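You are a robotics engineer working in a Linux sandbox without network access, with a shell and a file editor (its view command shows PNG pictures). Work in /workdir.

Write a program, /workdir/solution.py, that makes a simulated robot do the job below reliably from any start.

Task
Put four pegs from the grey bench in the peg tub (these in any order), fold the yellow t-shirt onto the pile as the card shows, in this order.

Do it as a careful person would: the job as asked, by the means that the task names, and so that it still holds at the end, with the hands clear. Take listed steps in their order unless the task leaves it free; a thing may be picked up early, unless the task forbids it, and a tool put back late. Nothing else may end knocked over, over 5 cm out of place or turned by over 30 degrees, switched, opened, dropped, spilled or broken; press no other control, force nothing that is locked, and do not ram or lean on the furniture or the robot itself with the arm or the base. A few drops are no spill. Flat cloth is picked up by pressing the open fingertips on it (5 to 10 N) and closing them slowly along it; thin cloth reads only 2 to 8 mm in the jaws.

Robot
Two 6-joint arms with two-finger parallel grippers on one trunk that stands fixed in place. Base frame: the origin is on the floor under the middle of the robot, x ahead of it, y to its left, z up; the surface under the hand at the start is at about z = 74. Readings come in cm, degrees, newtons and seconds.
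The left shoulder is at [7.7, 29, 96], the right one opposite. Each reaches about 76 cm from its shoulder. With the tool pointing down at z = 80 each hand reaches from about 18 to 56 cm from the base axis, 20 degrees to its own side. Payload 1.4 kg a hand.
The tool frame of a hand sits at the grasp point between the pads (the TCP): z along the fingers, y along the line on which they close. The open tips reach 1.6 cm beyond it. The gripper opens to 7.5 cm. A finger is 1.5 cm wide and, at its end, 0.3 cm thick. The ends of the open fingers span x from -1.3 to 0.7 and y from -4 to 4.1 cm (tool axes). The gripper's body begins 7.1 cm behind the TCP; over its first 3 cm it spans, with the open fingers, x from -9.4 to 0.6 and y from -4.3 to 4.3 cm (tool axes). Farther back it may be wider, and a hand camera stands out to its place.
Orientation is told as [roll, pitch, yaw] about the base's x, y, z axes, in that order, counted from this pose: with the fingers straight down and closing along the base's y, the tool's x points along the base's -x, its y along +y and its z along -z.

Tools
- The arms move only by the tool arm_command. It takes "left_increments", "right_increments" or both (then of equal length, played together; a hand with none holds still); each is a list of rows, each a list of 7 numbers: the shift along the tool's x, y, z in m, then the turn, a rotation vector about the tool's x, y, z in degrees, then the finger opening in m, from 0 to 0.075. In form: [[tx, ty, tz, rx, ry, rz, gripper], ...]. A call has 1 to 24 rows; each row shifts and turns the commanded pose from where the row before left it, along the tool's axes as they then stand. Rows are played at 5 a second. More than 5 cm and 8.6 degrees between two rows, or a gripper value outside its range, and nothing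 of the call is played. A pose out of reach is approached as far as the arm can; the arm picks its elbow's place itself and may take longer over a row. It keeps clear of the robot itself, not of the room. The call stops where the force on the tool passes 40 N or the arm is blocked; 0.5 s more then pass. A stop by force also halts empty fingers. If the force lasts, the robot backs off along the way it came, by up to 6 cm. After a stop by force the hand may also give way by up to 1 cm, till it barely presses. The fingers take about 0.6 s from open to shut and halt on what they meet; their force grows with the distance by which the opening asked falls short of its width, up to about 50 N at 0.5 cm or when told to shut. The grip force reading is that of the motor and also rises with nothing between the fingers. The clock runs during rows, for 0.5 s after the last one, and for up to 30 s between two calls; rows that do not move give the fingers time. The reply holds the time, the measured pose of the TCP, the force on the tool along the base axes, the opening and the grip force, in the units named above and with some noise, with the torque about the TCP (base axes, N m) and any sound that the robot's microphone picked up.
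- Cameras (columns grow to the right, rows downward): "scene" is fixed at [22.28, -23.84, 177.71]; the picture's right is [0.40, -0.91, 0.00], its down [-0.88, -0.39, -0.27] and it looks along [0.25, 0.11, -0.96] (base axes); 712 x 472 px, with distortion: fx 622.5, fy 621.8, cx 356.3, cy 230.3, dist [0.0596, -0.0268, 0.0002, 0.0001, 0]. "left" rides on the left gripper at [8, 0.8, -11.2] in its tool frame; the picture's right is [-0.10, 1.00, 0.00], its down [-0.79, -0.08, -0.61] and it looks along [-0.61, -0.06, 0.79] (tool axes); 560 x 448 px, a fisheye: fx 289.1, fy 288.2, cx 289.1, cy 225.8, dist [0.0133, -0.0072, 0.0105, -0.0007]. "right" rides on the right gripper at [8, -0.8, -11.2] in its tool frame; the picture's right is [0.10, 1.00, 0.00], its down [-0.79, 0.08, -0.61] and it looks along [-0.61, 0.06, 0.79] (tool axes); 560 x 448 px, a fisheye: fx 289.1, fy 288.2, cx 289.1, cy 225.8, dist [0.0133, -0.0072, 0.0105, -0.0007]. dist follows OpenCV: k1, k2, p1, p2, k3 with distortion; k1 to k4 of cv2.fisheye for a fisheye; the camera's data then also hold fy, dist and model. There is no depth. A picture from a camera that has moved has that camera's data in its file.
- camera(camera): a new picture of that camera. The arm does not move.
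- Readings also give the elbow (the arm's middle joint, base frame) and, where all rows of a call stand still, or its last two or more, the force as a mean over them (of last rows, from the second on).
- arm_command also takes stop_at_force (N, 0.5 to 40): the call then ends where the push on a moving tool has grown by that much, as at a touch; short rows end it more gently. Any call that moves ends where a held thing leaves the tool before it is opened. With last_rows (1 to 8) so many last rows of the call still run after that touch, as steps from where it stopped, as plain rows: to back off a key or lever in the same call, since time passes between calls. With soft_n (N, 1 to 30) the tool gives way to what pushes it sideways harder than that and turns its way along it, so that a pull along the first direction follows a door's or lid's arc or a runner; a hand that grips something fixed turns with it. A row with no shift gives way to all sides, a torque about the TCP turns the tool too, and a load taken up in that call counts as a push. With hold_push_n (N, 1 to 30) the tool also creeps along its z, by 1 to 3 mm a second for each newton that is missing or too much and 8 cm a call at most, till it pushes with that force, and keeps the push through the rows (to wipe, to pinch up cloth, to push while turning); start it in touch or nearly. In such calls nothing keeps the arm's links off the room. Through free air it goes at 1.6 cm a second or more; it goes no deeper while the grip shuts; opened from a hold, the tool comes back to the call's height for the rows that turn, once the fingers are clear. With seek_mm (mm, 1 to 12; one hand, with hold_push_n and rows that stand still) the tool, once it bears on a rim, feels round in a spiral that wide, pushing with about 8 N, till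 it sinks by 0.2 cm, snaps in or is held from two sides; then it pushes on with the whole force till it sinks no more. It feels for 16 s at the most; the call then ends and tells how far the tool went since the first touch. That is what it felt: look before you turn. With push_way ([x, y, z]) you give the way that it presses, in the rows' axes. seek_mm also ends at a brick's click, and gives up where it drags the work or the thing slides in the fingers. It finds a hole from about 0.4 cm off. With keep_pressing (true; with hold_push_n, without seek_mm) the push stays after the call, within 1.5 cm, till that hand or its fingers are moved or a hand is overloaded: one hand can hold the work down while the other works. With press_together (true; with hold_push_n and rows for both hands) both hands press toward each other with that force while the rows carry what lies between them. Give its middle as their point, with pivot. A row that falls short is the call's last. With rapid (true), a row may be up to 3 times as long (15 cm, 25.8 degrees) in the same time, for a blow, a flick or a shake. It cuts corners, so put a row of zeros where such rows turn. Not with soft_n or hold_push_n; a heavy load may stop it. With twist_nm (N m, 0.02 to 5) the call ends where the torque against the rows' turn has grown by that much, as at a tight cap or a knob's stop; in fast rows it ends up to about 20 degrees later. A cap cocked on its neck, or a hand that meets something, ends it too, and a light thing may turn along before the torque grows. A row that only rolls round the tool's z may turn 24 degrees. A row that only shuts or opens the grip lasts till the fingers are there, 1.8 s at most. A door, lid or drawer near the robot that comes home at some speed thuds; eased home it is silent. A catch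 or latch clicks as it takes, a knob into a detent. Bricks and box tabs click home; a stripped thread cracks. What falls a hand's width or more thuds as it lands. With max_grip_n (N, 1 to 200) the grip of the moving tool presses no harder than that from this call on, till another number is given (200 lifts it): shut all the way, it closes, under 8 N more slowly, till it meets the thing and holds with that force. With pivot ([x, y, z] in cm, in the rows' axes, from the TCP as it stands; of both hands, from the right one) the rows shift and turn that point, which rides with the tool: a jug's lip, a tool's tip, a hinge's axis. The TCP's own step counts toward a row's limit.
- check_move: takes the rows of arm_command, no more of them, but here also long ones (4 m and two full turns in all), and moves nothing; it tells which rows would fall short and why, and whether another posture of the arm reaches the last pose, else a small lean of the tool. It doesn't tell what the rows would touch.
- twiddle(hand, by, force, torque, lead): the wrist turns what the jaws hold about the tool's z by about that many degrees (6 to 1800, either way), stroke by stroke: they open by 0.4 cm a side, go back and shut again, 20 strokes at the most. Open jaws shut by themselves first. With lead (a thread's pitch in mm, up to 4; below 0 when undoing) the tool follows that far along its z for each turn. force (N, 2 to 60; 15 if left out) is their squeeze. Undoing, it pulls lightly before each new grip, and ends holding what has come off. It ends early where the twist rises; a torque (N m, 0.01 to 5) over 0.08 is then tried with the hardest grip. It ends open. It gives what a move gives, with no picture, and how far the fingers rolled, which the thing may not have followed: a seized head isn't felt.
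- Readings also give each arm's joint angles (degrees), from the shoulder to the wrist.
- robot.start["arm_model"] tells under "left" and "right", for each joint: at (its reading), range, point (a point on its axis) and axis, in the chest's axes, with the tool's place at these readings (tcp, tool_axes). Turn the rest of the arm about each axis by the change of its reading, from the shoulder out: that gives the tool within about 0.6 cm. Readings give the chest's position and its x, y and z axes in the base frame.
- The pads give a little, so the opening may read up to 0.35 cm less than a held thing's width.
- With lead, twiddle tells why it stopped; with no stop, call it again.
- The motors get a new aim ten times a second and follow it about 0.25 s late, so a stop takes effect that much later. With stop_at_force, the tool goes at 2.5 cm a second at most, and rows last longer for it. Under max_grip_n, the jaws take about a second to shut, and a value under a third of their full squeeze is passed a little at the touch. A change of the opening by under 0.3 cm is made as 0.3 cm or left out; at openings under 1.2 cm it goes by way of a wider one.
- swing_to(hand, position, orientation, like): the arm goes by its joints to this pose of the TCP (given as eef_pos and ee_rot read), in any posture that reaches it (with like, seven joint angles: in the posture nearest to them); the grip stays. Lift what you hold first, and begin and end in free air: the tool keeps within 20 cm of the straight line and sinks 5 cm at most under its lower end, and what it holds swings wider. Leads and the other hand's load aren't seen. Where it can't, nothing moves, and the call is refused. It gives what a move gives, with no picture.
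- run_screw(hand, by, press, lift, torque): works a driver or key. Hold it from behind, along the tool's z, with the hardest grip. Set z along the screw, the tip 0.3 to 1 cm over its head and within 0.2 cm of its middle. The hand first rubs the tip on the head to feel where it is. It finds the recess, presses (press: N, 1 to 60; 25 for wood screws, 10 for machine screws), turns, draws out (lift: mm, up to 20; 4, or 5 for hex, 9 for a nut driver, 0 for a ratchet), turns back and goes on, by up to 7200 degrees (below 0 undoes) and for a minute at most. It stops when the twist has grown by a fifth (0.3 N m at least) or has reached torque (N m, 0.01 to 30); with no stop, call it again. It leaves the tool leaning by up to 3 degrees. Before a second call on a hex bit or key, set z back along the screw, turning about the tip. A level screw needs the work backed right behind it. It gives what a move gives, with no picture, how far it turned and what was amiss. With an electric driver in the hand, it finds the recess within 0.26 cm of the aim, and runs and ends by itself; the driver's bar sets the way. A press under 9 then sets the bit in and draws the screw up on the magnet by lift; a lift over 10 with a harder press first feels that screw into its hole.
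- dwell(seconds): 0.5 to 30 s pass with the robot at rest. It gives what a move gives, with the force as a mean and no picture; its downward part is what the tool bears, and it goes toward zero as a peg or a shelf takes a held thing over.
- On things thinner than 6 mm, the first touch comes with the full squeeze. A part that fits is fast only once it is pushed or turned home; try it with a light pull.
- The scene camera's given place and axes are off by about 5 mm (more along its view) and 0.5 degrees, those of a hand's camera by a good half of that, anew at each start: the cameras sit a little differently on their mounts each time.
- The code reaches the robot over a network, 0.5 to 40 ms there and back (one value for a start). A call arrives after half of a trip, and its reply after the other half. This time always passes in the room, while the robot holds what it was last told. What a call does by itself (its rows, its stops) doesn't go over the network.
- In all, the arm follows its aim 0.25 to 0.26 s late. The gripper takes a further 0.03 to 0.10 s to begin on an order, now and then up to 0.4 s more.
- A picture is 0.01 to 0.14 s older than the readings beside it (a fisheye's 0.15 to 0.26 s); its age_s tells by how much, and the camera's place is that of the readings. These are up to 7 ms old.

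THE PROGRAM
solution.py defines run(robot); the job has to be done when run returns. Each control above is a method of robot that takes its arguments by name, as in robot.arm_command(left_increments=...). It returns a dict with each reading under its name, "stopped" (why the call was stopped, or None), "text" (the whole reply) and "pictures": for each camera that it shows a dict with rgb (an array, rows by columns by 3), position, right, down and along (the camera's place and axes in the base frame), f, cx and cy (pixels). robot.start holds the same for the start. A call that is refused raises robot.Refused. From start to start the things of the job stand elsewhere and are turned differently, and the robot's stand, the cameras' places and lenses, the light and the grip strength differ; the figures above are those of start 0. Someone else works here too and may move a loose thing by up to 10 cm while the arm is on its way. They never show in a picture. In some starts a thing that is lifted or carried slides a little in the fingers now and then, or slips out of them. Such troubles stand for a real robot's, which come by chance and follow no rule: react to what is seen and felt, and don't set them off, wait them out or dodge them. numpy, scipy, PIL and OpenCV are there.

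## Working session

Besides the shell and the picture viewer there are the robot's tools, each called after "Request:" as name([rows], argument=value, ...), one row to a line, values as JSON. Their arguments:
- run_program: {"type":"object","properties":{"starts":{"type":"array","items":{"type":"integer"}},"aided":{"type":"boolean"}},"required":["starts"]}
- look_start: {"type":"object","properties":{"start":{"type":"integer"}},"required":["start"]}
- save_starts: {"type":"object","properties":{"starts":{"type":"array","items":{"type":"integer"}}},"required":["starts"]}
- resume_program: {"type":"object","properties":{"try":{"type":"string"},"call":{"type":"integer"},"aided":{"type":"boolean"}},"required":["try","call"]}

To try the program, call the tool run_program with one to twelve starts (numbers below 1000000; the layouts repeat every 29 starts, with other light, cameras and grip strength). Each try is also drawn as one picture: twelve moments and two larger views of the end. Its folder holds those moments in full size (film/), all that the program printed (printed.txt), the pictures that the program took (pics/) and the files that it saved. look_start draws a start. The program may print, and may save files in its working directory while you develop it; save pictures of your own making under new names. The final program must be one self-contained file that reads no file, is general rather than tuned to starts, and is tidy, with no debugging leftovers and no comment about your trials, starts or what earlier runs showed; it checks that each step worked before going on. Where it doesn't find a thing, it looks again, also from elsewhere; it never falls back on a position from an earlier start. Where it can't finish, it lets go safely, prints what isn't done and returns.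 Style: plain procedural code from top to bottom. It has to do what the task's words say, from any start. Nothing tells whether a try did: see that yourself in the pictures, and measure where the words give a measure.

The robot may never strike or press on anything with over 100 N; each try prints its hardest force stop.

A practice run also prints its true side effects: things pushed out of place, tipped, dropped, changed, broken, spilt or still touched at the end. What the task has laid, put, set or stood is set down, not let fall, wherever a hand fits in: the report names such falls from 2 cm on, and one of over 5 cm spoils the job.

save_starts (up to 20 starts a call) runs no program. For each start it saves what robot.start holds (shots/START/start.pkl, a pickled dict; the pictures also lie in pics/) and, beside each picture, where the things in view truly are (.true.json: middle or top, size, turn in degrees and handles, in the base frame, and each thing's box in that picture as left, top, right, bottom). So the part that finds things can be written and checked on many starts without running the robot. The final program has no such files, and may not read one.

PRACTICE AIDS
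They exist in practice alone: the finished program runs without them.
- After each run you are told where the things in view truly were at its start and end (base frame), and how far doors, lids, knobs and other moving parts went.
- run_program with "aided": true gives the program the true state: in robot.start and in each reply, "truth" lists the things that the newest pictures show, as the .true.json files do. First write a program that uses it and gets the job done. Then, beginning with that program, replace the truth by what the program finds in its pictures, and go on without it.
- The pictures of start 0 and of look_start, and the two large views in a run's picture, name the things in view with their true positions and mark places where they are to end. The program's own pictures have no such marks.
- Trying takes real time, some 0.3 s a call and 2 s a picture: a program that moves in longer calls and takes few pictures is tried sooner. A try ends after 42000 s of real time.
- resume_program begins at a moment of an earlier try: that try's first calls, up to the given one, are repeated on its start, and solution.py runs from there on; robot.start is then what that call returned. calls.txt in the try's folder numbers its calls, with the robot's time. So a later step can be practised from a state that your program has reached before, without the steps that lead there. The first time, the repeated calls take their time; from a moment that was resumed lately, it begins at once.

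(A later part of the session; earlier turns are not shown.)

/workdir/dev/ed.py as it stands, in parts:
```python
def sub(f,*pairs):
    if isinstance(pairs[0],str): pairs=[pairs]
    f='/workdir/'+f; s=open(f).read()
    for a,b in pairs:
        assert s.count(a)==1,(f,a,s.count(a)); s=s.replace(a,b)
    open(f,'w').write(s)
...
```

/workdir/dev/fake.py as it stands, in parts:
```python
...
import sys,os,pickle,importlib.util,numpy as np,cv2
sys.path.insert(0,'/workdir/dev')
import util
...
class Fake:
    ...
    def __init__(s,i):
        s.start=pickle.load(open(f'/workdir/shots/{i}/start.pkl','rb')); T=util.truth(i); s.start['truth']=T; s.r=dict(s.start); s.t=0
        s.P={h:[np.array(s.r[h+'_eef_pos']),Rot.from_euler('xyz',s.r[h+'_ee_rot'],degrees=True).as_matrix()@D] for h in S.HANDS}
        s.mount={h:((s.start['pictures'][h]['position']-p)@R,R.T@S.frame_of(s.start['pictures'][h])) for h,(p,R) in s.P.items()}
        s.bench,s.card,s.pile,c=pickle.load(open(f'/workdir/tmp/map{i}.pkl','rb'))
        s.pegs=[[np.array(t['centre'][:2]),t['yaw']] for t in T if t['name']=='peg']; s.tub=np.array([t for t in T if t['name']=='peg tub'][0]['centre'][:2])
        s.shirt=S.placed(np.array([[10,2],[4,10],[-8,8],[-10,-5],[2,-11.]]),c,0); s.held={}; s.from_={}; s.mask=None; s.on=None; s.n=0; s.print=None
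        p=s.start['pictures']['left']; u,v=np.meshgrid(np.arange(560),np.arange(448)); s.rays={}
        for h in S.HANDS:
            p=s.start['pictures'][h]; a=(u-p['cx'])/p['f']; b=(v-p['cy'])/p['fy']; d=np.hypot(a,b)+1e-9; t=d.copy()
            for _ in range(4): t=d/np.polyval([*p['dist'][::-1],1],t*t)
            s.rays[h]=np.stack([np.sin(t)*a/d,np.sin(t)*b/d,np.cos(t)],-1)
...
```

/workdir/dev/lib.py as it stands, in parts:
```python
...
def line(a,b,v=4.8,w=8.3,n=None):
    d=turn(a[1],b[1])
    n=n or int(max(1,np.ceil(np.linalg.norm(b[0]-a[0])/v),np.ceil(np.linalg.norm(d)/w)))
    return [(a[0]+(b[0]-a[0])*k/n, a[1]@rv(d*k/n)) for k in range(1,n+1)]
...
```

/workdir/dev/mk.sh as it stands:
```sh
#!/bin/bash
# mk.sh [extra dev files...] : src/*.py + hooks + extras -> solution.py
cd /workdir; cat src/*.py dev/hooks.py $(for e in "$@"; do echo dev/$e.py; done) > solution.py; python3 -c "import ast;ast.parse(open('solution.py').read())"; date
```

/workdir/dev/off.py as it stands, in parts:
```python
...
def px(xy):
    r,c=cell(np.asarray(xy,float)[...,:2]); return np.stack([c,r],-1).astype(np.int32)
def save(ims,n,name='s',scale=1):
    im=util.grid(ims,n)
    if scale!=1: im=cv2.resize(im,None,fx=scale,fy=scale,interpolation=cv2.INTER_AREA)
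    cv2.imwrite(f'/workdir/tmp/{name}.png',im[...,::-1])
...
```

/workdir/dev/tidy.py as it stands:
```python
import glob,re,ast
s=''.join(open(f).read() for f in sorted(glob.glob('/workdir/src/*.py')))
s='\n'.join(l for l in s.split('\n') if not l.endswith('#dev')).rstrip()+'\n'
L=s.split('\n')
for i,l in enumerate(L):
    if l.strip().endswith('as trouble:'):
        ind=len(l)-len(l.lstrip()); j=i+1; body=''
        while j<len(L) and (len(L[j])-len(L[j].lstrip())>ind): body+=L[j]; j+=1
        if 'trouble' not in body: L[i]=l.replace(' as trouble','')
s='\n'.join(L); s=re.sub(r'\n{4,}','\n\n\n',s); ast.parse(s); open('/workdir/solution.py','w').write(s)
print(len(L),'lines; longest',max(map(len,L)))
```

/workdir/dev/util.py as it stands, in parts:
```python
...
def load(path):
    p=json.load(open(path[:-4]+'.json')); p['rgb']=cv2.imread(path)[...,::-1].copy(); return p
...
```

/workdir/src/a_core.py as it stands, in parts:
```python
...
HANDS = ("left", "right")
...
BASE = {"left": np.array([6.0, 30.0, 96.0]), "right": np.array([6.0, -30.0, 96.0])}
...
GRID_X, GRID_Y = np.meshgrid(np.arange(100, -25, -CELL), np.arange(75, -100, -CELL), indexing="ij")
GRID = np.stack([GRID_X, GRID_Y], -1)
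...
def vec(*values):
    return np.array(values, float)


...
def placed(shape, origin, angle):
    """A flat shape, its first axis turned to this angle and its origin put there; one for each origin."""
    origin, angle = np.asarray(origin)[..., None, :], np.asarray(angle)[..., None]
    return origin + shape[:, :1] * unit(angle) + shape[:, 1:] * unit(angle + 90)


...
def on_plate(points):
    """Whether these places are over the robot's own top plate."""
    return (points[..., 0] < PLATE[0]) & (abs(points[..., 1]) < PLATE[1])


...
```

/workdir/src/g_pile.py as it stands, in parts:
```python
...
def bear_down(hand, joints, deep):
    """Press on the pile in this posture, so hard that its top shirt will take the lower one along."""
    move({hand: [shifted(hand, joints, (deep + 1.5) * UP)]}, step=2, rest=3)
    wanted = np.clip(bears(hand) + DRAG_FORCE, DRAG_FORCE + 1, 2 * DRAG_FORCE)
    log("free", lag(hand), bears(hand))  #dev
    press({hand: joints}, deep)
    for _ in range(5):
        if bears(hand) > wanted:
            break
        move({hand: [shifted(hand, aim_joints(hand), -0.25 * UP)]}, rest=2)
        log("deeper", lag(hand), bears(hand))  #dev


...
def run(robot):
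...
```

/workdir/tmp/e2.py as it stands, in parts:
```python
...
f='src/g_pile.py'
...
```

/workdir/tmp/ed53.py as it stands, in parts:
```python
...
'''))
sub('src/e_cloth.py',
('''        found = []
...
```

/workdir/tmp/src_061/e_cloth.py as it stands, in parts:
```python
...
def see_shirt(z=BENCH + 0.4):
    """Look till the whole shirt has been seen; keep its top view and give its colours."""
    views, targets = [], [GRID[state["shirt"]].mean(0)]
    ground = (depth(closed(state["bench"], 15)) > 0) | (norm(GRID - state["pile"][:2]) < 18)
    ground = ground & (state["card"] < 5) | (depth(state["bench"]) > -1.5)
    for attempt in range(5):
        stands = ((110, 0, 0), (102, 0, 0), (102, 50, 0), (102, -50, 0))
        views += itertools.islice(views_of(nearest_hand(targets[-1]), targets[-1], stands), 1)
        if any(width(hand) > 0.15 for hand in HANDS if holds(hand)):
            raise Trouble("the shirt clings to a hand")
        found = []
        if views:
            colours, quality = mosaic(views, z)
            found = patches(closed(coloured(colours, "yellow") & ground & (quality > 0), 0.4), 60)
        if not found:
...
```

```bash
cd /workdir && python3 - <<'E'
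import sys; sys.path.insert(0,'/workdir/dev')
from ed import *
sub('src/e_cloth.py',("    for attempt in range(5):\n        stands","    for _ in range(5):\n        stands"))
E
python3 dev/tidy.py; cat > dev/fake2.py <<'E'
import fake,sys,numpy as np,time
from fake import *
rng=np.random.default_rng(1); N=[0,0]
class F(Fake):
    def arm_command(s,**k):
        r=super().arm_command(**k); n=max(len(v) for q,v in k.items() if q.endswith('increments'))
        if INJ and n>=10 and s.t>150 and (n==24 or rng.random()<.3):
            N[0]+=1; N[1]+=n==24; r['stopped']='stopped in row %d (left hand): the arm was blocked; the commanded pose is now the measured one'%n
            for h in S.HANDS: s.P[h][0]=np.array(r[h+'_eef_pos'])
        return r
INJ=int(sys.argv[2]); t=time.time(); f=F(int(sys.argv[1])); S.run(f); print(sys.argv[1:],round(f.t),N,'on pile',f.on,'pegs left',len(f.pegs),round(time.time()-t))
E
cd dev; (timeout 200 python3 fake2.py 12 0 2>&1 | tail -5) & (timeout 200 python3 fake2.py 12 1 2>&1 | tail -5); wait
```

```text
2271 lines; longest 120
['12', '1'] 713 [33, 6] on pile (0.8, -0.5) pegs left 0 51
['12', '0'] 714 [0, 0] on pile (0.8, -0.5) pegs left 0 54
```

Request:
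run_program(starts=[1013,1019])

```text
start 1013: the program ran to its end; ended at 312 s after 224 calls; force stops 0; side effects: none; picture: runs/062_start1013/film.png
truly, at the start (base frame, cm): peg middle [41.7, -26.6, 74.8], turned -33.0 degrees; peg tub middle [65.5, -30.6, 76.3], turned -64.0 degrees; peg middle [49.2, -33.4, 74.8], turned -57.0 degrees; peg middle [40.5, -16.4, 74.8], turned -125.0 degrees; peg middle [47.4, -13.9, 74.8], turned -47.0 degrees; yellow t-shirt middle [28.9, -52.9, 76.2], its own corners (two of the hem, then the upper outer ends) [[23.4, -52.1, 74.3], [29.6, -52.7, 74.2], [28.2, -59.9, 74.1], [31.7, -40.9, 74.2]], the middle of its top edge [34.7, -52.5, 74.2], 22% lying open
truly, at the end (base frame, cm): peg middle [65.5, -28.9, 75.2], turned 2.0 degrees; peg tub middle [65.5, -30.6, 76.3], turned -64.0 degrees; peg middle [65.0, -31.2, 75.2], turned 178.0 degrees; peg middle [65.3, -29.0, 76.8], turned -1.0 degrees; peg middle [65.7, -31.6, 76.8], turned -1.0 degrees; yellow t-shirt middle [28.9, -52.9, 76.2], its own corners (two of the hem, then the upper outer ends) [[23.4, -52.1, 74.3], [29.6, -52.7, 74.2], [28.2, -59.9, 74.1], [31.7, -40.9, 74.2]], the middle of its top edge [34.7, -52.5, 74.2], 22% lying open
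Stopped, as too little of the bench lies within reach of both hands. Not done: fold the shirt; lay it on the pile.

start 1019: the program ran to its end; ended at 281 s after 206 calls; force stops 0; side effects: none; picture: runs/062_start1019/film.png
truly, at the start (base frame, cm): peg middle [49.2, -19.5, 74.8], turned -12.0 degrees; peg tub middle [61.0, -27.9, 76.3], turned -178.0 degrees; peg middle [51.3, -12.8, 74.8], turned -45.0 degrees; peg middle [58.9, -9.0, 74.8], turned -42.0 degrees; peg middle [40.5, -29.4, 74.8], turned -28.0 degrees; yellow t-shirt middle [28.2, -55.6, 76.2], its own corners (two of the hem, then the upper outer ends) [[22.6, -55.3, 74.3], [28.8, -55.3, 74.2], [28.1, -62.6, 74.1], [29.7, -43.4, 74.2]], the middle of its top edge [33.9, -54.7, 74.2], 22% lying open
truly, at the end (base frame, cm): peg middle [61.0, -26.0, 75.2], turned -1.0 degrees; peg tub middle [61.0, -27.9, 76.3], turned -178.0 degrees; peg middle [61.4, -28.7, 75.2], turned 1.0 degrees; peg middle [61.3, -26.2, 76.8], turned -2.0 degrees; peg middle [61.7, -29.1, 76.8], turned 1.0 degrees; yellow t-shirt middle [28.2, -55.6, 76.2], its own corners (two of the hem, then the upper outer ends) [[22.6, -55.3, 74.3], [28.8, -55.3, 74.2], [28.1, -62.6, 74.1], [29.7, -43.4, 74.2]], the middle of its top edge [33.9, -54.7, 74.2], 22% lying open
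Stopped, as too little of the bench lies within reach of both hands. Not done: fold the shirt; lay it on the pile.
```

```bash
cd /workdir && cp solution.py tmp/final_062.py && md5sum solution.py
```

```text
53a9a2f42f46cda452f2d78d51e81dc1  solution.py
```

```bash
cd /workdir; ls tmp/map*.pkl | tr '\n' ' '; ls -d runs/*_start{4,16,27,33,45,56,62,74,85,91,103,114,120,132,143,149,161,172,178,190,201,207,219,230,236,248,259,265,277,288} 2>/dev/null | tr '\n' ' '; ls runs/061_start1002
```

```text
tmp/map0.pkl tmp/map1.pkl tmp/map12.pkl tmp/map16.pkl tmp/map2.pkl tmp/map21.pkl tmp/map27.pkl tmp/map28.pkl tmp/map3.pkl tmp/map4.pkl tmp/map5.pkl tmp/map9.pkl runs/010_start16 runs/010_start27 runs/010_start4 runs/011_start4 runs/027_start91 runs/028_start103 runs/028_start91 runs/029_start114 calls.txt
ck_known.pkl
film
film.png
log.txt
pics
printed.txt
solution.py
views.pkl
```

View /workdir/runs/062_start1019/film.png

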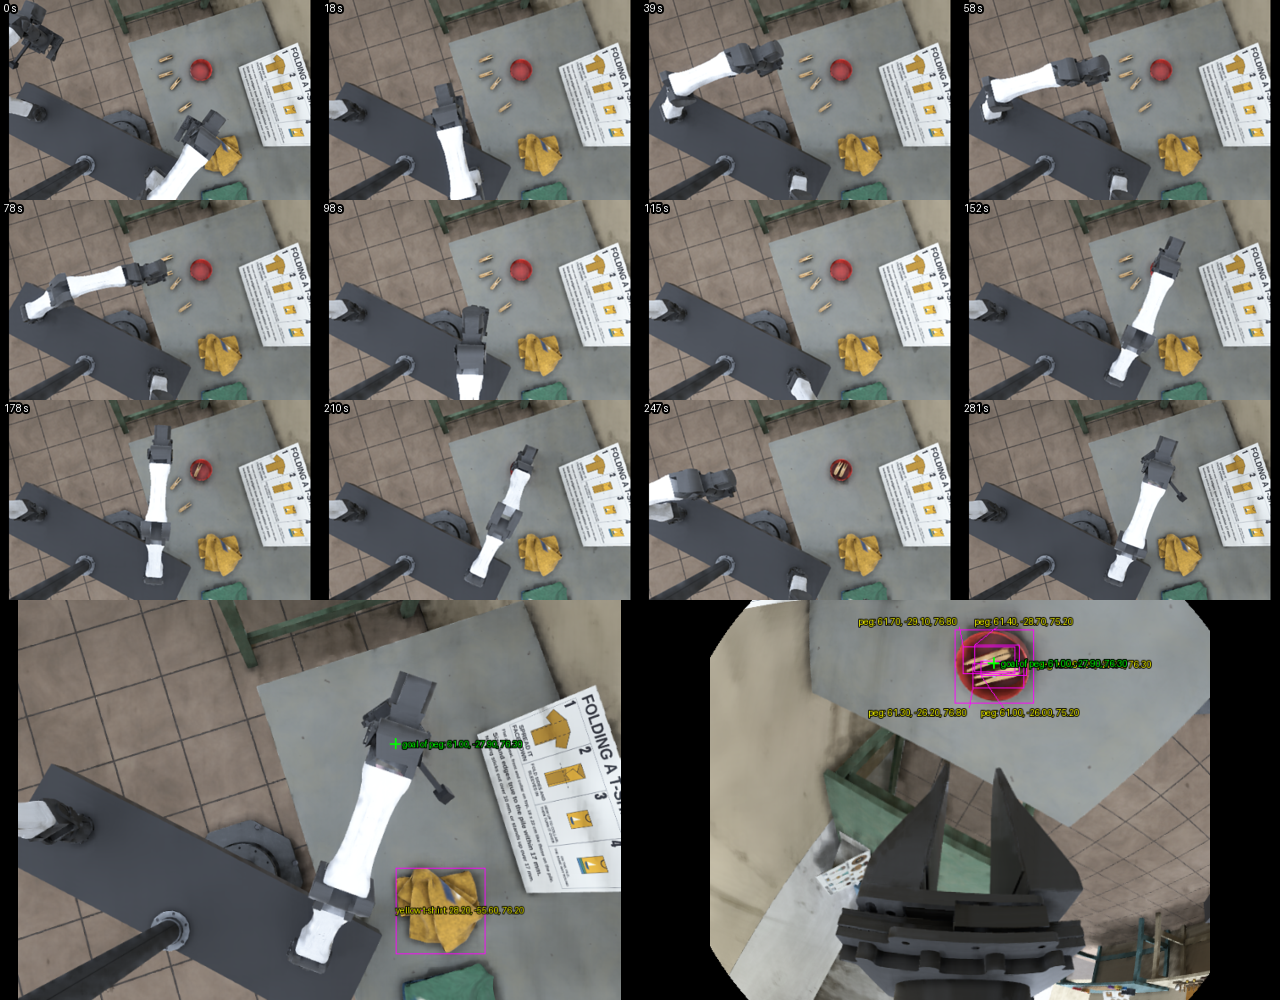

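```bash
cd /workdir && cat > dev/mp.py <<'E'
from off import *
ims=[]
for i in (4,16,27,7):
    try: bench,card,pile,c=pickle.load(open(f'/workdir/tmp/map{i}.pkl','rb'))
    except Exception:
        S=pickle.loads(zlib.decompress(open(glob.glob('runs/052_start239/ck_pegs.pkl')[0],'rb').read())); bench,card,pile,c=S['bench'],S['card'].astype(float),(S['pile'][:2],S['pile'][2]),GRID[S['shirt']].mean(0)
    im=np.full(GRID.shape[:2]+(3,),40,np.uint8); im[bench]=130; im[card>0]=220; im[on_plate(GRID)&(GRID_X>-10)]=(60,60,90)
    cv2.polylines(im,[px(placed(vec((11.4,9.4),(11.4,-9.4),(-11.4,-9.4),(-11.4,9.4)),pile[0],pile[1]))],True,(0,200,0),2)
    for x in range(-20,100,10): cv2.line(im,tuple(px((x,75)).tolist()),tuple(px((x,-100)).tolist()),(90,90,90),1); cv2.putText(im,str(x),tuple(px((x,50)).tolist()),0,.45,(255,255,0),1)
    for y in range(-90,60,10): cv2.line(im,tuple(px((100,y)).tolist()),tuple(px((-25,y)).tolist()),(90,90,90),1); cv2.putText(im,str(y),tuple(px((-20,y)).tolist()),0,.4,(255,255,0),1)
    for h,col in zip(HANDS,((255,80,80),(80,160,255))):
        for r in (60,66,70): cv2.circle(im,tuple(px(BASE[h][:2]).tolist()),int(r*4),col,1)
    cv2.circle(im,tuple(px(c).tolist()),40,(255,200,0),2); cv2.putText(im,str(i),(110,30),0,1,(255,255,255),2)
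    ims.append(im[:,100:]); print(i,np.round(pile[0],1),round(pile[1]))
save(ims,2)
E
python3 dev/mp.py; sed -n '/^def plan_spread/,/^def can_lay_hem/p' src/e_cloth.py
```

```text
4 [  7.8 -68.3] -49
16 [  2.6 -68.8] -45
27 [  6.3 -70.3] -40
7 [ 32.9 -40.9] 0
def plan_spread():
    """Where to spread the shirt for folding: the middle of its hem and the heading of its collar."""
    far = np.max([norm(GRID - BASE[hand][:2]) for hand in HANDS], 0)
    if depth(state["bench"] & (far < 66)).max() < 12:
        raise Trouble("too little of the bench lies within reach of both hands")
    hem, collar = sampled(np.arange(150, 211, 2.5), 60000)

    def points(*marks):
        return placed(vec(*marks, *(vec(*marks) * (1, -1))), hem, collar)

    body = points((0, 2), (0, 7), (0, 11), (0, 15.5), (14, 15.5))
    sleeves, neck = points((26, 18), (34, 19)), points((LENGTH, 6))
    cost = 3 * short_of(state["free_of_tub"][cell(np.concatenate([body, sleeves], 1))], 2).sum(1)
    cost += 0.4 * short_of(state["free_of_tub"][cell(neck)], 2).sum(1) + 0.25 * abs(collar - 180)
    for_tub = state["free_of_tub"][cell(placed(vec((-6, -25), (0, -27), (10, -28)), hem, collar))].max(1)
    cost += short_of(for_tub, TUB_RADIUS + 2)
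    cost += 0.5 * short_of(state["obstacles"][cell(points((26, 22), (34, 24)))], 4).sum(1)
    cost += 2 * short_of(sleeves[:, 1::2, 0], 22).sum(1) + 0.3 * short_of(neck[..., 0], 21).sum(1)
    cost += 1.5 * short_of(points((31, 0))[:, 0, 1], -5)
    for hand, corner in zip(HANDS[::-1], np.swapaxes(points((1.4, 6)), 0, 1)):
        far = norm(corner - BASE[hand][:2])
        cost += 0.015 * short_of(-far, -56) ** 2 + 0.5 * short_of(-far, -63.5) + 6 * short_of(-far, -66.5)
    set_heights(BENCH + state["card"])
    best = next((k for k in np.argsort(cost)[:500] if can_lay_hem(hem[k], collar[k])), None)
    map_things()
    if best is None:
        raise Trouble("there is no room to spread the shirt")
    log("spread at", hem[best], collar[best], cost[best])  #dev
    return hem[best], collar[best]


def can_lay_hem(hem, collar):
```

View /workdir/tmp/s.png

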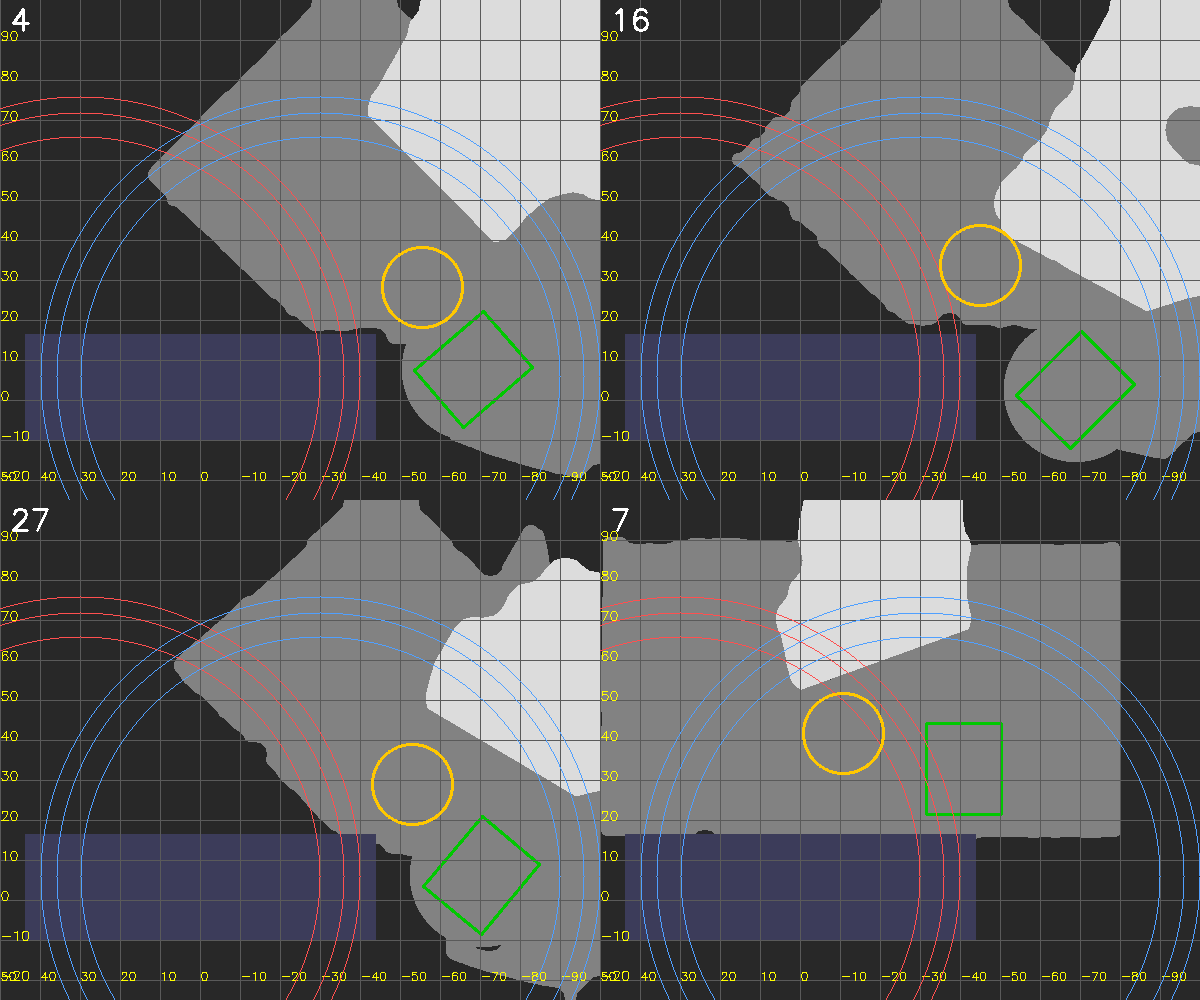

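```bash
cd /workdir && sed -i 's/^LIMIT = .*/LIMIT = 13000/' dev/hooks.py && rm -rf tmp/src_063 && cp -r src tmp/src_063 && dev/mk.sh
```

```text
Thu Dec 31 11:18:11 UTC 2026
```

Request:
run_program(starts=[1012,1014,1015,1016,1017,1018,1020,1021,1022,1023,1024,1025])

```text
start 1012: the program ran to its end; ended at 1762 s after 1094 calls; force stops 0; side effects: none; picture: runs/063_start1012/film.png
truly, at the start (base frame, cm): peg middle [38.5, 22.7, 74.8], turned -11.0 degrees; peg tub middle [60.9, 6.8, 76.3], turned 119.0 degrees; peg middle [38.0, 17.4, 74.8], turned 2.0 degrees; peg middle [50.1, 25.7, 74.8], turned 71.0 degrees; peg middle [47.3, 14.7, 74.8], turned -35.0 degrees; yellow t-shirt middle [58.2, -25.7, 76.2], its own corners (two of the hem, then the upper outer ends) [[52.7, -26.6, 74.3], [58.7, -25.3, 74.2], [59.6, -32.6, 74.1], [57.2, -13.5, 74.2]], the middle of its top edge [63.6, -23.7, 74.2], 22% lying open
truly, at the end (base frame, cm): peg middle [62.0, 7.4, 75.2], turned -24.0 degrees; peg tub middle [61.3, 6.2, 76.3], turned 120.0 degrees; peg middle [61.8, 5.5, 75.2], turned -24.0 degrees; peg middle [62.2, 7.5, 76.8], turned -31.0 degrees; peg middle [60.8, 5.9, 76.8], turned -28.0 degrees; yellow t-shirt middle [50.1, -57.8, 79.7], its own corners (two of the hem, then the upper outer ends) [[59.4, -58.3, 79.7], [55.2, -69.1, 78.2], [52.9, -55.8, 81.1], [56.6, -54.1, 80.2]], the middle of its top edge [61.6, -57.7, 78.3], 29% lying open

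start 1014: the program ran to its end; ended at 773 s after 510 calls; force stops 0; side effects: none; picture: runs/063_start1014/film.png
truly, at the start (base frame, cm): peg middle [54.3, 23.5, 74.8], turned -124.0 degrees; peg tub middle [54.5, 43.3, 76.3], turned -12.0 degrees; peg middle [40.1, 18.8, 74.8], turned 12.0 degrees; peg middle [40.4, 44.7, 74.8], turned -2.0 degrees; peg middle [37.6, 33.6, 74.8], turned 20.0 degrees; yellow t-shirt middle [57.5, 1.5, 76.2], its own corners (two of the hem, then the upper outer ends) [[52.1, 0.0, 74.3], [58.0, 2.0, 74.2], [59.7, -5.2, 74.1], [55.1, 13.5, 74.1]], the middle of its top edge [62.6, 4.2, 74.2], 22% lying open; folded green t-shirt middle [48.8, -29.2, 77.1], turned -94.0 degrees; folded blue t-shirt middle [48.6, -30.5, 75.0], turned -97.0 degrees
truly, at the end (base frame, cm): peg middle [54.8, 44.3, 75.2], turned 13.0 degrees; peg tub middle [54.6, 43.3, 76.3], turned -12.0 degrees; peg middle [55.4, 42.5, 75.2], turned -164.0 degrees; peg middle [54.2, 45.5, 76.6], turned 7.0 degrees; peg middle [55.2, 42.8, 76.8], turned 16.0 degrees; yellow t-shirt middle [49.6, -29.3, 79.3], its own corners (two of the hem, then the upper outer ends) [[54.2, -29.1, 78.8], [49.1, -37.2, 79.6], [55.9, -33.2, 78.3], [57.3, -23.4, 78.3]], the middle of its top edge [61.1, -28.9, 75.1], 31% lying open

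start 1015: the program ran to its end; ended at 1068 s after 683 calls; force stops 0; side effects: none; picture: runs/063_start1015/film.png
truly, at the start (base frame, cm): peg middle [39.5, -3.7, 74.8], turned -45.0 degrees; peg tub middle [59.6, 7.1, 76.3], turned 25.0 degrees; peg middle [34.8, 4.5, 74.8], turned -1.0 degrees; peg middle [43.5, 14.0, 74.8], turned 28.0 degrees; peg middle [33.0, 10.7, 74.8], turned 17.0 degrees; yellow t-shirt middle [53.1, -33.8, 76.2], its own corners (two of the hem, then the upper outer ends) [[49.2, -37.7, 74.3], [53.3, -33.1, 74.2], [58.3, -38.5, 74.1], [45.1, -24.5, 74.2]], the middle of its top edge [56.2, -29.0, 74.2], 22% lying open
truly, at the end (base frame, cm): peg middle [60.9, 7.7, 75.2], turned -17.0 degrees; peg tub middle [60.2, 6.5, 76.3], turned 21.0 degrees; peg middle [60.9, 5.9, 75.2], turned -16.0 degrees; peg middle [60.0, 7.9, 76.8], turned -24.0 degrees; peg middle [59.3, 6.1, 76.8], turned -21.0 degrees; yellow t-shirt middle [61.5, -70.4, 79.7], its own corners (two of the hem, then the upper outer ends) [[68.2, -69.5, 79.5], [67.0, -77.9, 78.6], [67.8, -76.9, 78.7], [64.5, -70.6, 80.1]], the middle of its top edge [73.5, -73.0, 78.3], 28% lying open

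start 1016: the program ran to its end; ended at 1066 s after 671 calls; force stops 0; side effects: none; picture: runs/063_start1016/film.png
truly, at the start (base frame, cm): peg middle [68.5, -7.5, 74.8], turned -54.0 degrees; peg tub middle [52.6, -13.1, 76.3], turned -148.0 degrees; peg middle [38.6, 0.4, 74.8], turned -15.0 degrees; peg middle [33.0, -13.2, 74.8], turned -1.0 degrees; peg middle [48.5, 5.4, 74.8], turned -8.0 degrees; yellow t-shirt middle [56.3, -35.1, 76.2], its own corners (two of the hem, then the upper outer ends) [[51.2, -37.3, 74.3], [56.8, -34.6, 74.2], [59.4, -41.4, 74.1], [52.3, -23.5, 74.2]], the middle of its top edge [61.0, -31.8, 74.2], 22% lying open
truly, at the end (base frame, cm): peg middle [53.2, -12.9, 75.2], turned 47.0 degrees; peg tub middle [53.1, -13.6, 76.3], turned -147.0 degrees; peg middle [54.1, -14.3, 75.2], turned 47.0 degrees; peg middle [52.1, -11.4, 76.5], turned 24.0 degrees; peg middle [52.2, -14.0, 76.8], turned 37.0 degrees; yellow t-shirt middle [46.6, -72.6, 79.8], its own corners (two of the hem, then the upper outer ends) [[55.6, -70.3, 78.9], [51.9, -81.3, 79.1], [53.1, -77.1, 79.3], [48.0, -72.1, 79.3]], the middle of its top edge [57.8, -73.8, 78.3], 27% lying open

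start 1017: the program ran to its end; ended at 1786 s after 1126 calls; force stops 0; side effects: none; picture: runs/063_start1017/film.png
truly, at the start (base frame, cm): peg middle [31.3, -7.6, 74.8], turned 25.0 degrees; peg tub middle [55.0, 8.1, 76.3], turned -20.0 degrees; peg middle [31.5, 12.8, 74.8], turned 35.0 degrees; peg middle [31.4, 0.2, 74.8], turned 31.0 degrees; peg middle [41.6, 7.3, 74.8], turned -37.0 degrees; yellow t-shirt middle [50.2, -29.7, 76.2], its own corners (two of the hem, then the upper outer ends) [[46.2, -33.6, 74.3], [50.4, -29.0, 74.2], [55.3, -34.5, 74.1], [42.3, -20.3, 74.2]], the middle of its top edge [53.4, -24.9, 74.2], 22% lying open
truly, at the end (base frame, cm): peg middle [55.7, 9.2, 75.2], turned 158.0 degrees; peg tub middle [55.4, 8.7, 76.3], turned -15.0 degrees; peg middle [54.9, 7.4, 75.2], turned -26.0 degrees; peg middle [55.2, 9.1, 76.8], turned 154.0 degrees; peg middle [54.5, 7.5, 76.8], turned 152.0 degrees; yellow t-shirt middle [47.3, -63.1, 79.8], its own corners (two of the hem, then the upper outer ends) [[54.7, -60.0, 79.1], [52.0, -71.1, 78.3], [51.5, -72.8, 79.3], [49.1, -60.6, 79.1]], the middle of its top edge [59.1, -63.4, 78.3], 28% lying open

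start 1018: the program ran to its end; ended at 921 s after 599 calls; force stops 0; side effects: none; picture: runs/063_start1018/film.png
truly, at the start (base frame, cm): peg middle [36.1, 33.8, 74.8], turned 179.0 degrees; peg tub middle [60.3, 27.9, 76.3], turned -93.0 degrees; peg middle [38.6, 14.1, 74.8], turned 9.0 degrees; peg middle [37.8, 10.0, 74.8], turned 0.0 degrees; peg middle [53.9, 7.4, 74.8], turned -136.0 degrees; yellow t-shirt middle [48.7, -6.7, 76.2], its own corners (two of the hem, then the upper outer ends) [[43.2, -6.7, 74.3], [49.3, -6.3, 74.2], [49.1, -13.7, 74.1], [49.6, 5.6, 74.2]], the middle of its top edge [54.4, -5.4, 74.2], 22% lying open
truly, at the end (base frame, cm): peg middle [60.3, 29.5, 75.2], turned -2.0 degrees; peg tub middle [60.3, 27.9, 76.3], turned -93.0 degrees; peg middle [60.3, 27.1, 75.2], turned -2.0 degrees; peg middle [60.7, 29.6, 76.8], turned 175.0 degrees; peg middle [60.3, 26.9, 76.8], turned 177.0 degrees; yellow t-shirt middle [43.1, -50.0, 79.7], its own corners (two of the hem, then the upper outer ends) [[50.9, -49.0, 79.8], [43.8, -60.1, 78.9], [44.1, -51.8, 78.9], [49.3, -50.0, 79.7]], the middle of its top edge [54.3, -53.7, 78.3], 30% lying open; folded green t-shirt middle [43.7, -50.9, 77.1], turned -109.0 degrees; folded blue t-shirt middle [43.4, -51.2, 75.0], turned -111.0 degrees

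start 1020: the program ran to its end; ended at 3472 s after 2070 calls; force stops 0; side effects: none; picture: runs/063_start1020/film.png
truly, at the start (base frame, cm): peg middle [44.8, 17.2, 74.8], turned -28.0 degrees; peg tub middle [67.0, 2.3, 76.3], turned 35.0 degrees; peg middle [50.0, 2.7, 74.8], turned 16.0 degrees; peg middle [38.4, 0.0, 74.8], turned -18.0 degrees; peg middle [53.2, 9.8, 74.8], turned -45.0 degrees; yellow t-shirt middle [65.0, -27.7, 76.2], its own corners (two of the hem, then the upper outer ends) [[60.9, -31.5, 74.3], [65.2, -27.0, 74.2], [70.0, -32.6, 74.1], [57.2, -18.2, 74.2]], the middle of its top edge [68.2, -22.9, 74.2], 22% lying open
truly, at the end (base frame, cm): peg middle [67.6, 4.7, 75.2], turned 3.0 degrees; peg tub middle [67.8, 2.8, 76.3], turned 50.0 degrees; peg middle [67.7, 1.1, 75.2], turned 3.0 degrees; peg middle [67.3, 5.1, 76.8], turned 9.0 degrees; peg middle [67.7, 0.9, 76.8], turned 1.0 degrees; yellow t-shirt middle [49.2, -58.5, 79.7], its own corners (two of the hem, then the upper outer ends) [[54.3, -58.1, 78.7], [54.0, -65.8, 79.0], [56.5, -63.0, 78.5], [54.4, -55.2, 78.4]], the middle of its top edge [61.5, -60.8, 77.6], 29% lying open; folded green t-shirt middle [49.4, -58.5, 77.1], turned -103.0 degrees; folded blue t-shirt middle [49.1, -59.5, 75.0], turned -105.0 degrees

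start 1021: the program ran to its end; ended at 799 s after 537 calls; force stops 0; side effects: wash pile was pushed out of place; picture: runs/063_start1021/film.png
truly, at the start (base frame, cm): peg middle [39.4, 22.2, 74.8], turned 3.0 degrees; peg tub middle [68.9, 15.8, 76.3], turned 2.0 degrees; peg middle [34.0, 31.6, 74.8], turned -5.0 degrees; peg middle [50.3, 36.9, 74.8], turned 57.0 degrees; peg middle [49.0, 8.5, 74.8], turned -23.0 degrees; yellow t-shirt middle [58.4, -14.6, 76.2], its own corners (two of the hem, then the upper outer ends) [[53.6, -17.4, 74.3], [58.7, -14.0, 74.2], [62.3, -20.4, 74.1], [52.8, -3.6, 74.2]], the middle of its top edge [62.6, -10.6, 74.2], 22% lying open
truly, at the end (base frame, cm): peg middle [65.0, 49.4, 75.2], turned -10.0 degrees; peg tub middle [64.8, 47.6, 76.3], turned 8.0 degrees; peg middle [64.4, 45.8, 75.2], turned -9.0 degrees; peg middle [64.1, 47.8, 75.2], turned -11.0 degrees; peg middle [64.2, 45.7, 76.8], turned -21.0 degrees; yellow t-shirt middle [49.7, -41.4, 79.7], its own corners (two of the hem, then the upper outer ends) [[56.4, -40.0, 79.0], [50.8, -48.7, 79.3], [55.4, -47.6, 79.8], [52.1, -42.5, 79.6]], the middle of its top edge [62.2, -44.2, 77.5], 29% lying open; folded green t-shirt middle [50.4, -41.4, 77.1], turned -110.0 degrees; folded blue t-shirt middle [50.5, -40.0, 75.0], turned -104.0 degrees
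Stopped, as there is no clear way for the hands. Not done: put the pile back; put the tub back; take the hands aside.

start 1022: the program ran to its end; ended at 2484 s after 1587 calls; force stops 0; side effects: none; picture: runs/063_start1022/film.png
truly, at the start (base frame, cm): peg middle [22.8, 22.7, 74.8], turned -18.0 degrees; peg tub middle [44.8, 29.1, 76.3], turned 68.0 degrees; peg middle [25.2, 32.9, 74.8], turned -24.0 degrees; peg middle [36.7, 10.8, 74.8], turned -26.0 degrees; peg middle [34.8, 3.7, 74.8], turned -36.0 degrees; yellow t-shirt middle [43.6, -10.4, 76.2], its own corners (two of the hem, then the upper outer ends) [[39.9, -14.5, 74.3], [43.7, -9.7, 74.2], [49.0, -14.7, 74.1], [34.9, -1.6, 74.2]], the middle of its top edge [46.4, -5.3, 74.2], 22% lying open; folded green t-shirt middle [34.1, -40.7, 77.1], turned -90.0 degrees; folded blue t-shirt middle [34.0, -41.7, 75.0], turned -93.0 degrees
truly, at the end (base frame, cm): peg middle [44.7, 30.1, 75.2], turned 1.0 degrees; peg tub middle [44.8, 28.1, 76.3], turned 66.0 degrees; peg middle [45.0, 26.1, 75.2], turned 7.0 degrees; peg middle [45.5, 28.6, 75.2], turned 1.0 degrees; peg middle [44.1, 27.3, 76.7], turned 5.0 degrees; yellow t-shirt middle [34.8, -39.0, 79.6], its own corners (two of the hem, then the upper outer ends) [[42.3, -36.2, 79.1], [38.1, -46.6, 79.8], [38.8, -37.7, 80.0], [38.9, -41.2, 78.9]], the middle of its top edge [46.7, -39.5, 78.1], 29% lying open; folded green t-shirt middle [35.3, -39.6, 77.1], turned -89.0 degrees; folded blue t-shirt middle [35.4, -40.2, 75.0], turned -90.0 degrees

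start 1023: the program ran to its end; ended at 1011 s after 638 calls; force stops 0; side effects: none; picture: runs/063_start1023/film.png
truly, at the start (base frame, cm): peg middle [33.7, 15.3, 74.8], turned -19.0 degrees; peg tub middle [47.2, 23.9, 76.3], turned -98.0 degrees; peg middle [29.9, 22.8, 74.8], turned 20.0 degrees; peg middle [33.5, 6.6, 74.8], turned -5.0 degrees; peg middle [48.0, 9.2, 74.8], turned 145.0 degrees; yellow t-shirt middle [47.5, -21.9, 76.2], its own corners (two of the hem, then the upper outer ends) [[42.7, -24.7, 74.3], [47.8, -21.3, 74.2], [51.3, -27.8, 74.1], [42.0, -10.9, 74.2]], the middle of its top edge [51.7, -18.0, 74.2], 22% lying open
truly, at the end (base frame, cm): peg middle [47.4, 24.5, 75.2], turned -23.0 degrees; peg tub middle [47.1, 23.2, 76.3], turned -109.0 degrees; peg middle [47.6, 22.6, 75.2], turned -23.0 degrees; peg middle [47.4, 24.6, 76.8], turned 158.0 degrees; peg middle [46.4, 21.3, 75.2], turned -23.0 degrees; yellow t-shirt middle [46.9, -53.6, 79.8], its own corners (two of the hem, then the upper outer ends) [[52.6, -52.8, 79.8], [53.6, -63.0, 78.6], [52.8, -57.9, 79.8], [52.0, -49.2, 80.3]], the middle of its top edge [58.1, -56.8, 78.7], 28% lying open; folded green t-shirt middle [47.4, -53.4, 77.1], turned -106.0 degrees; folded blue t-shirt middle [47.1, -54.1, 75.0], turned -107.0 degrees

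start 1024: the program ran to its end; ended at 925 s after 628 calls; force stops 0; side effects: none; picture: runs/063_start1024/film.png
truly, at the start (base frame, cm): peg middle [40.2, -1.7, 74.8], turned 25.0 degrees; peg tub middle [34.9, -12.8, 76.3], turned 95.0 degrees; peg middle [41.0, 19.5, 74.8], turned 12.0 degrees; peg middle [30.9, -0.5, 74.8], turned 15.0 degrees; peg middle [52.1, 11.6, 74.8], turned -124.0 degrees; yellow t-shirt middle [44.8, -33.7, 76.2], its own corners (two of the hem, then the upper outer ends) [[41.0, -37.7, 74.3], [45.0, -33.0, 74.2], [50.2, -38.2, 74.1], [36.5, -24.6, 74.2]], the middle of its top edge [47.8, -28.7, 74.2], 22% lying open; folded green t-shirt middle [45.1, -58.1, 77.1], turned -93.0 degrees; folded blue t-shirt middle [45.0, -59.2, 75.0], turned -96.0 degrees
truly, at the end (base frame, cm): peg middle [35.8, -12.2, 75.2], turned 126.0 degrees; peg tub middle [34.6, -12.4, 76.3], turned 96.0 degrees; peg middle [33.9, -13.4, 75.2], turned -51.0 degrees; peg middle [35.7, -12.6, 76.8], turned -48.0 degrees; peg middle [33.7, -13.4, 76.8], turned -51.0 degrees; yellow t-shirt middle [44.5, -56.9, 79.6], its own corners (two of the hem, then the upper outer ends) [[51.7, -49.9, 78.8], [49.2, -64.2, 79.6], [52.3, -58.1, 79.9], [46.9, -51.5, 79.5]], the middle of its top edge [56.7, -54.8, 77.8], 29% lying open; folded green t-shirt middle [45.0, -57.9, 77.1], turned -90.0 degrees; folded blue t-shirt middle [45.1, -58.3, 75.0], turned -91.0 degrees

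start 1025: the program ran to its end; ended at 892 s after 585 calls; force stops 0; side effects: none; picture: runs/063_start1025/film.png
truly, at the start (base frame, cm): peg middle [30.8, 7.2, 74.8], turned 9.0 degrees; peg tub middle [38.5, 17.3, 76.3], turned -110.0 degrees; peg middle [36.6, -6.5, 74.8], turned 145.0 degrees; peg middle [43.9, 3.1, 74.8], turned 51.0 degrees; peg middle [22.6, 19.2, 74.8], turned 5.0 degrees; yellow t-shirt middle [44.4, -28.5, 76.2], its own corners (two of the hem, then the upper outer ends) [[38.9, -29.8, 74.3], [44.9, -28.1, 74.2], [46.3, -35.3, 74.1], [42.4, -16.4, 74.2]], the middle of its top edge [49.6, -26.1, 74.2], 22% lying open; folding card middle [68.9, -14.3, 87.3], turned -90.0 degrees
truly, at the end (base frame, cm): peg middle [37.7, 17.7, 75.2], turned -6.0 degrees; peg tub middle [38.1, 17.2, 76.3], turned -100.0 degrees; peg middle [38.1, 16.1, 75.2], turned -6.0 degrees; peg middle [38.5, 19.3, 75.2], turned 174.0 degrees; peg middle [38.2, 16.2, 76.8], turned -7.0 degrees; yellow t-shirt middle [52.4, -54.9, 79.5], its own corners (two of the hem, then the upper outer ends) [[59.6, -52.2, 79.5], [56.5, -63.9, 79.7], [61.4, -54.3, 79.2], [58.6, -56.1, 78.4]], the middle of its top edge [65.0, -52.0, 77.8], 28% lying open
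```

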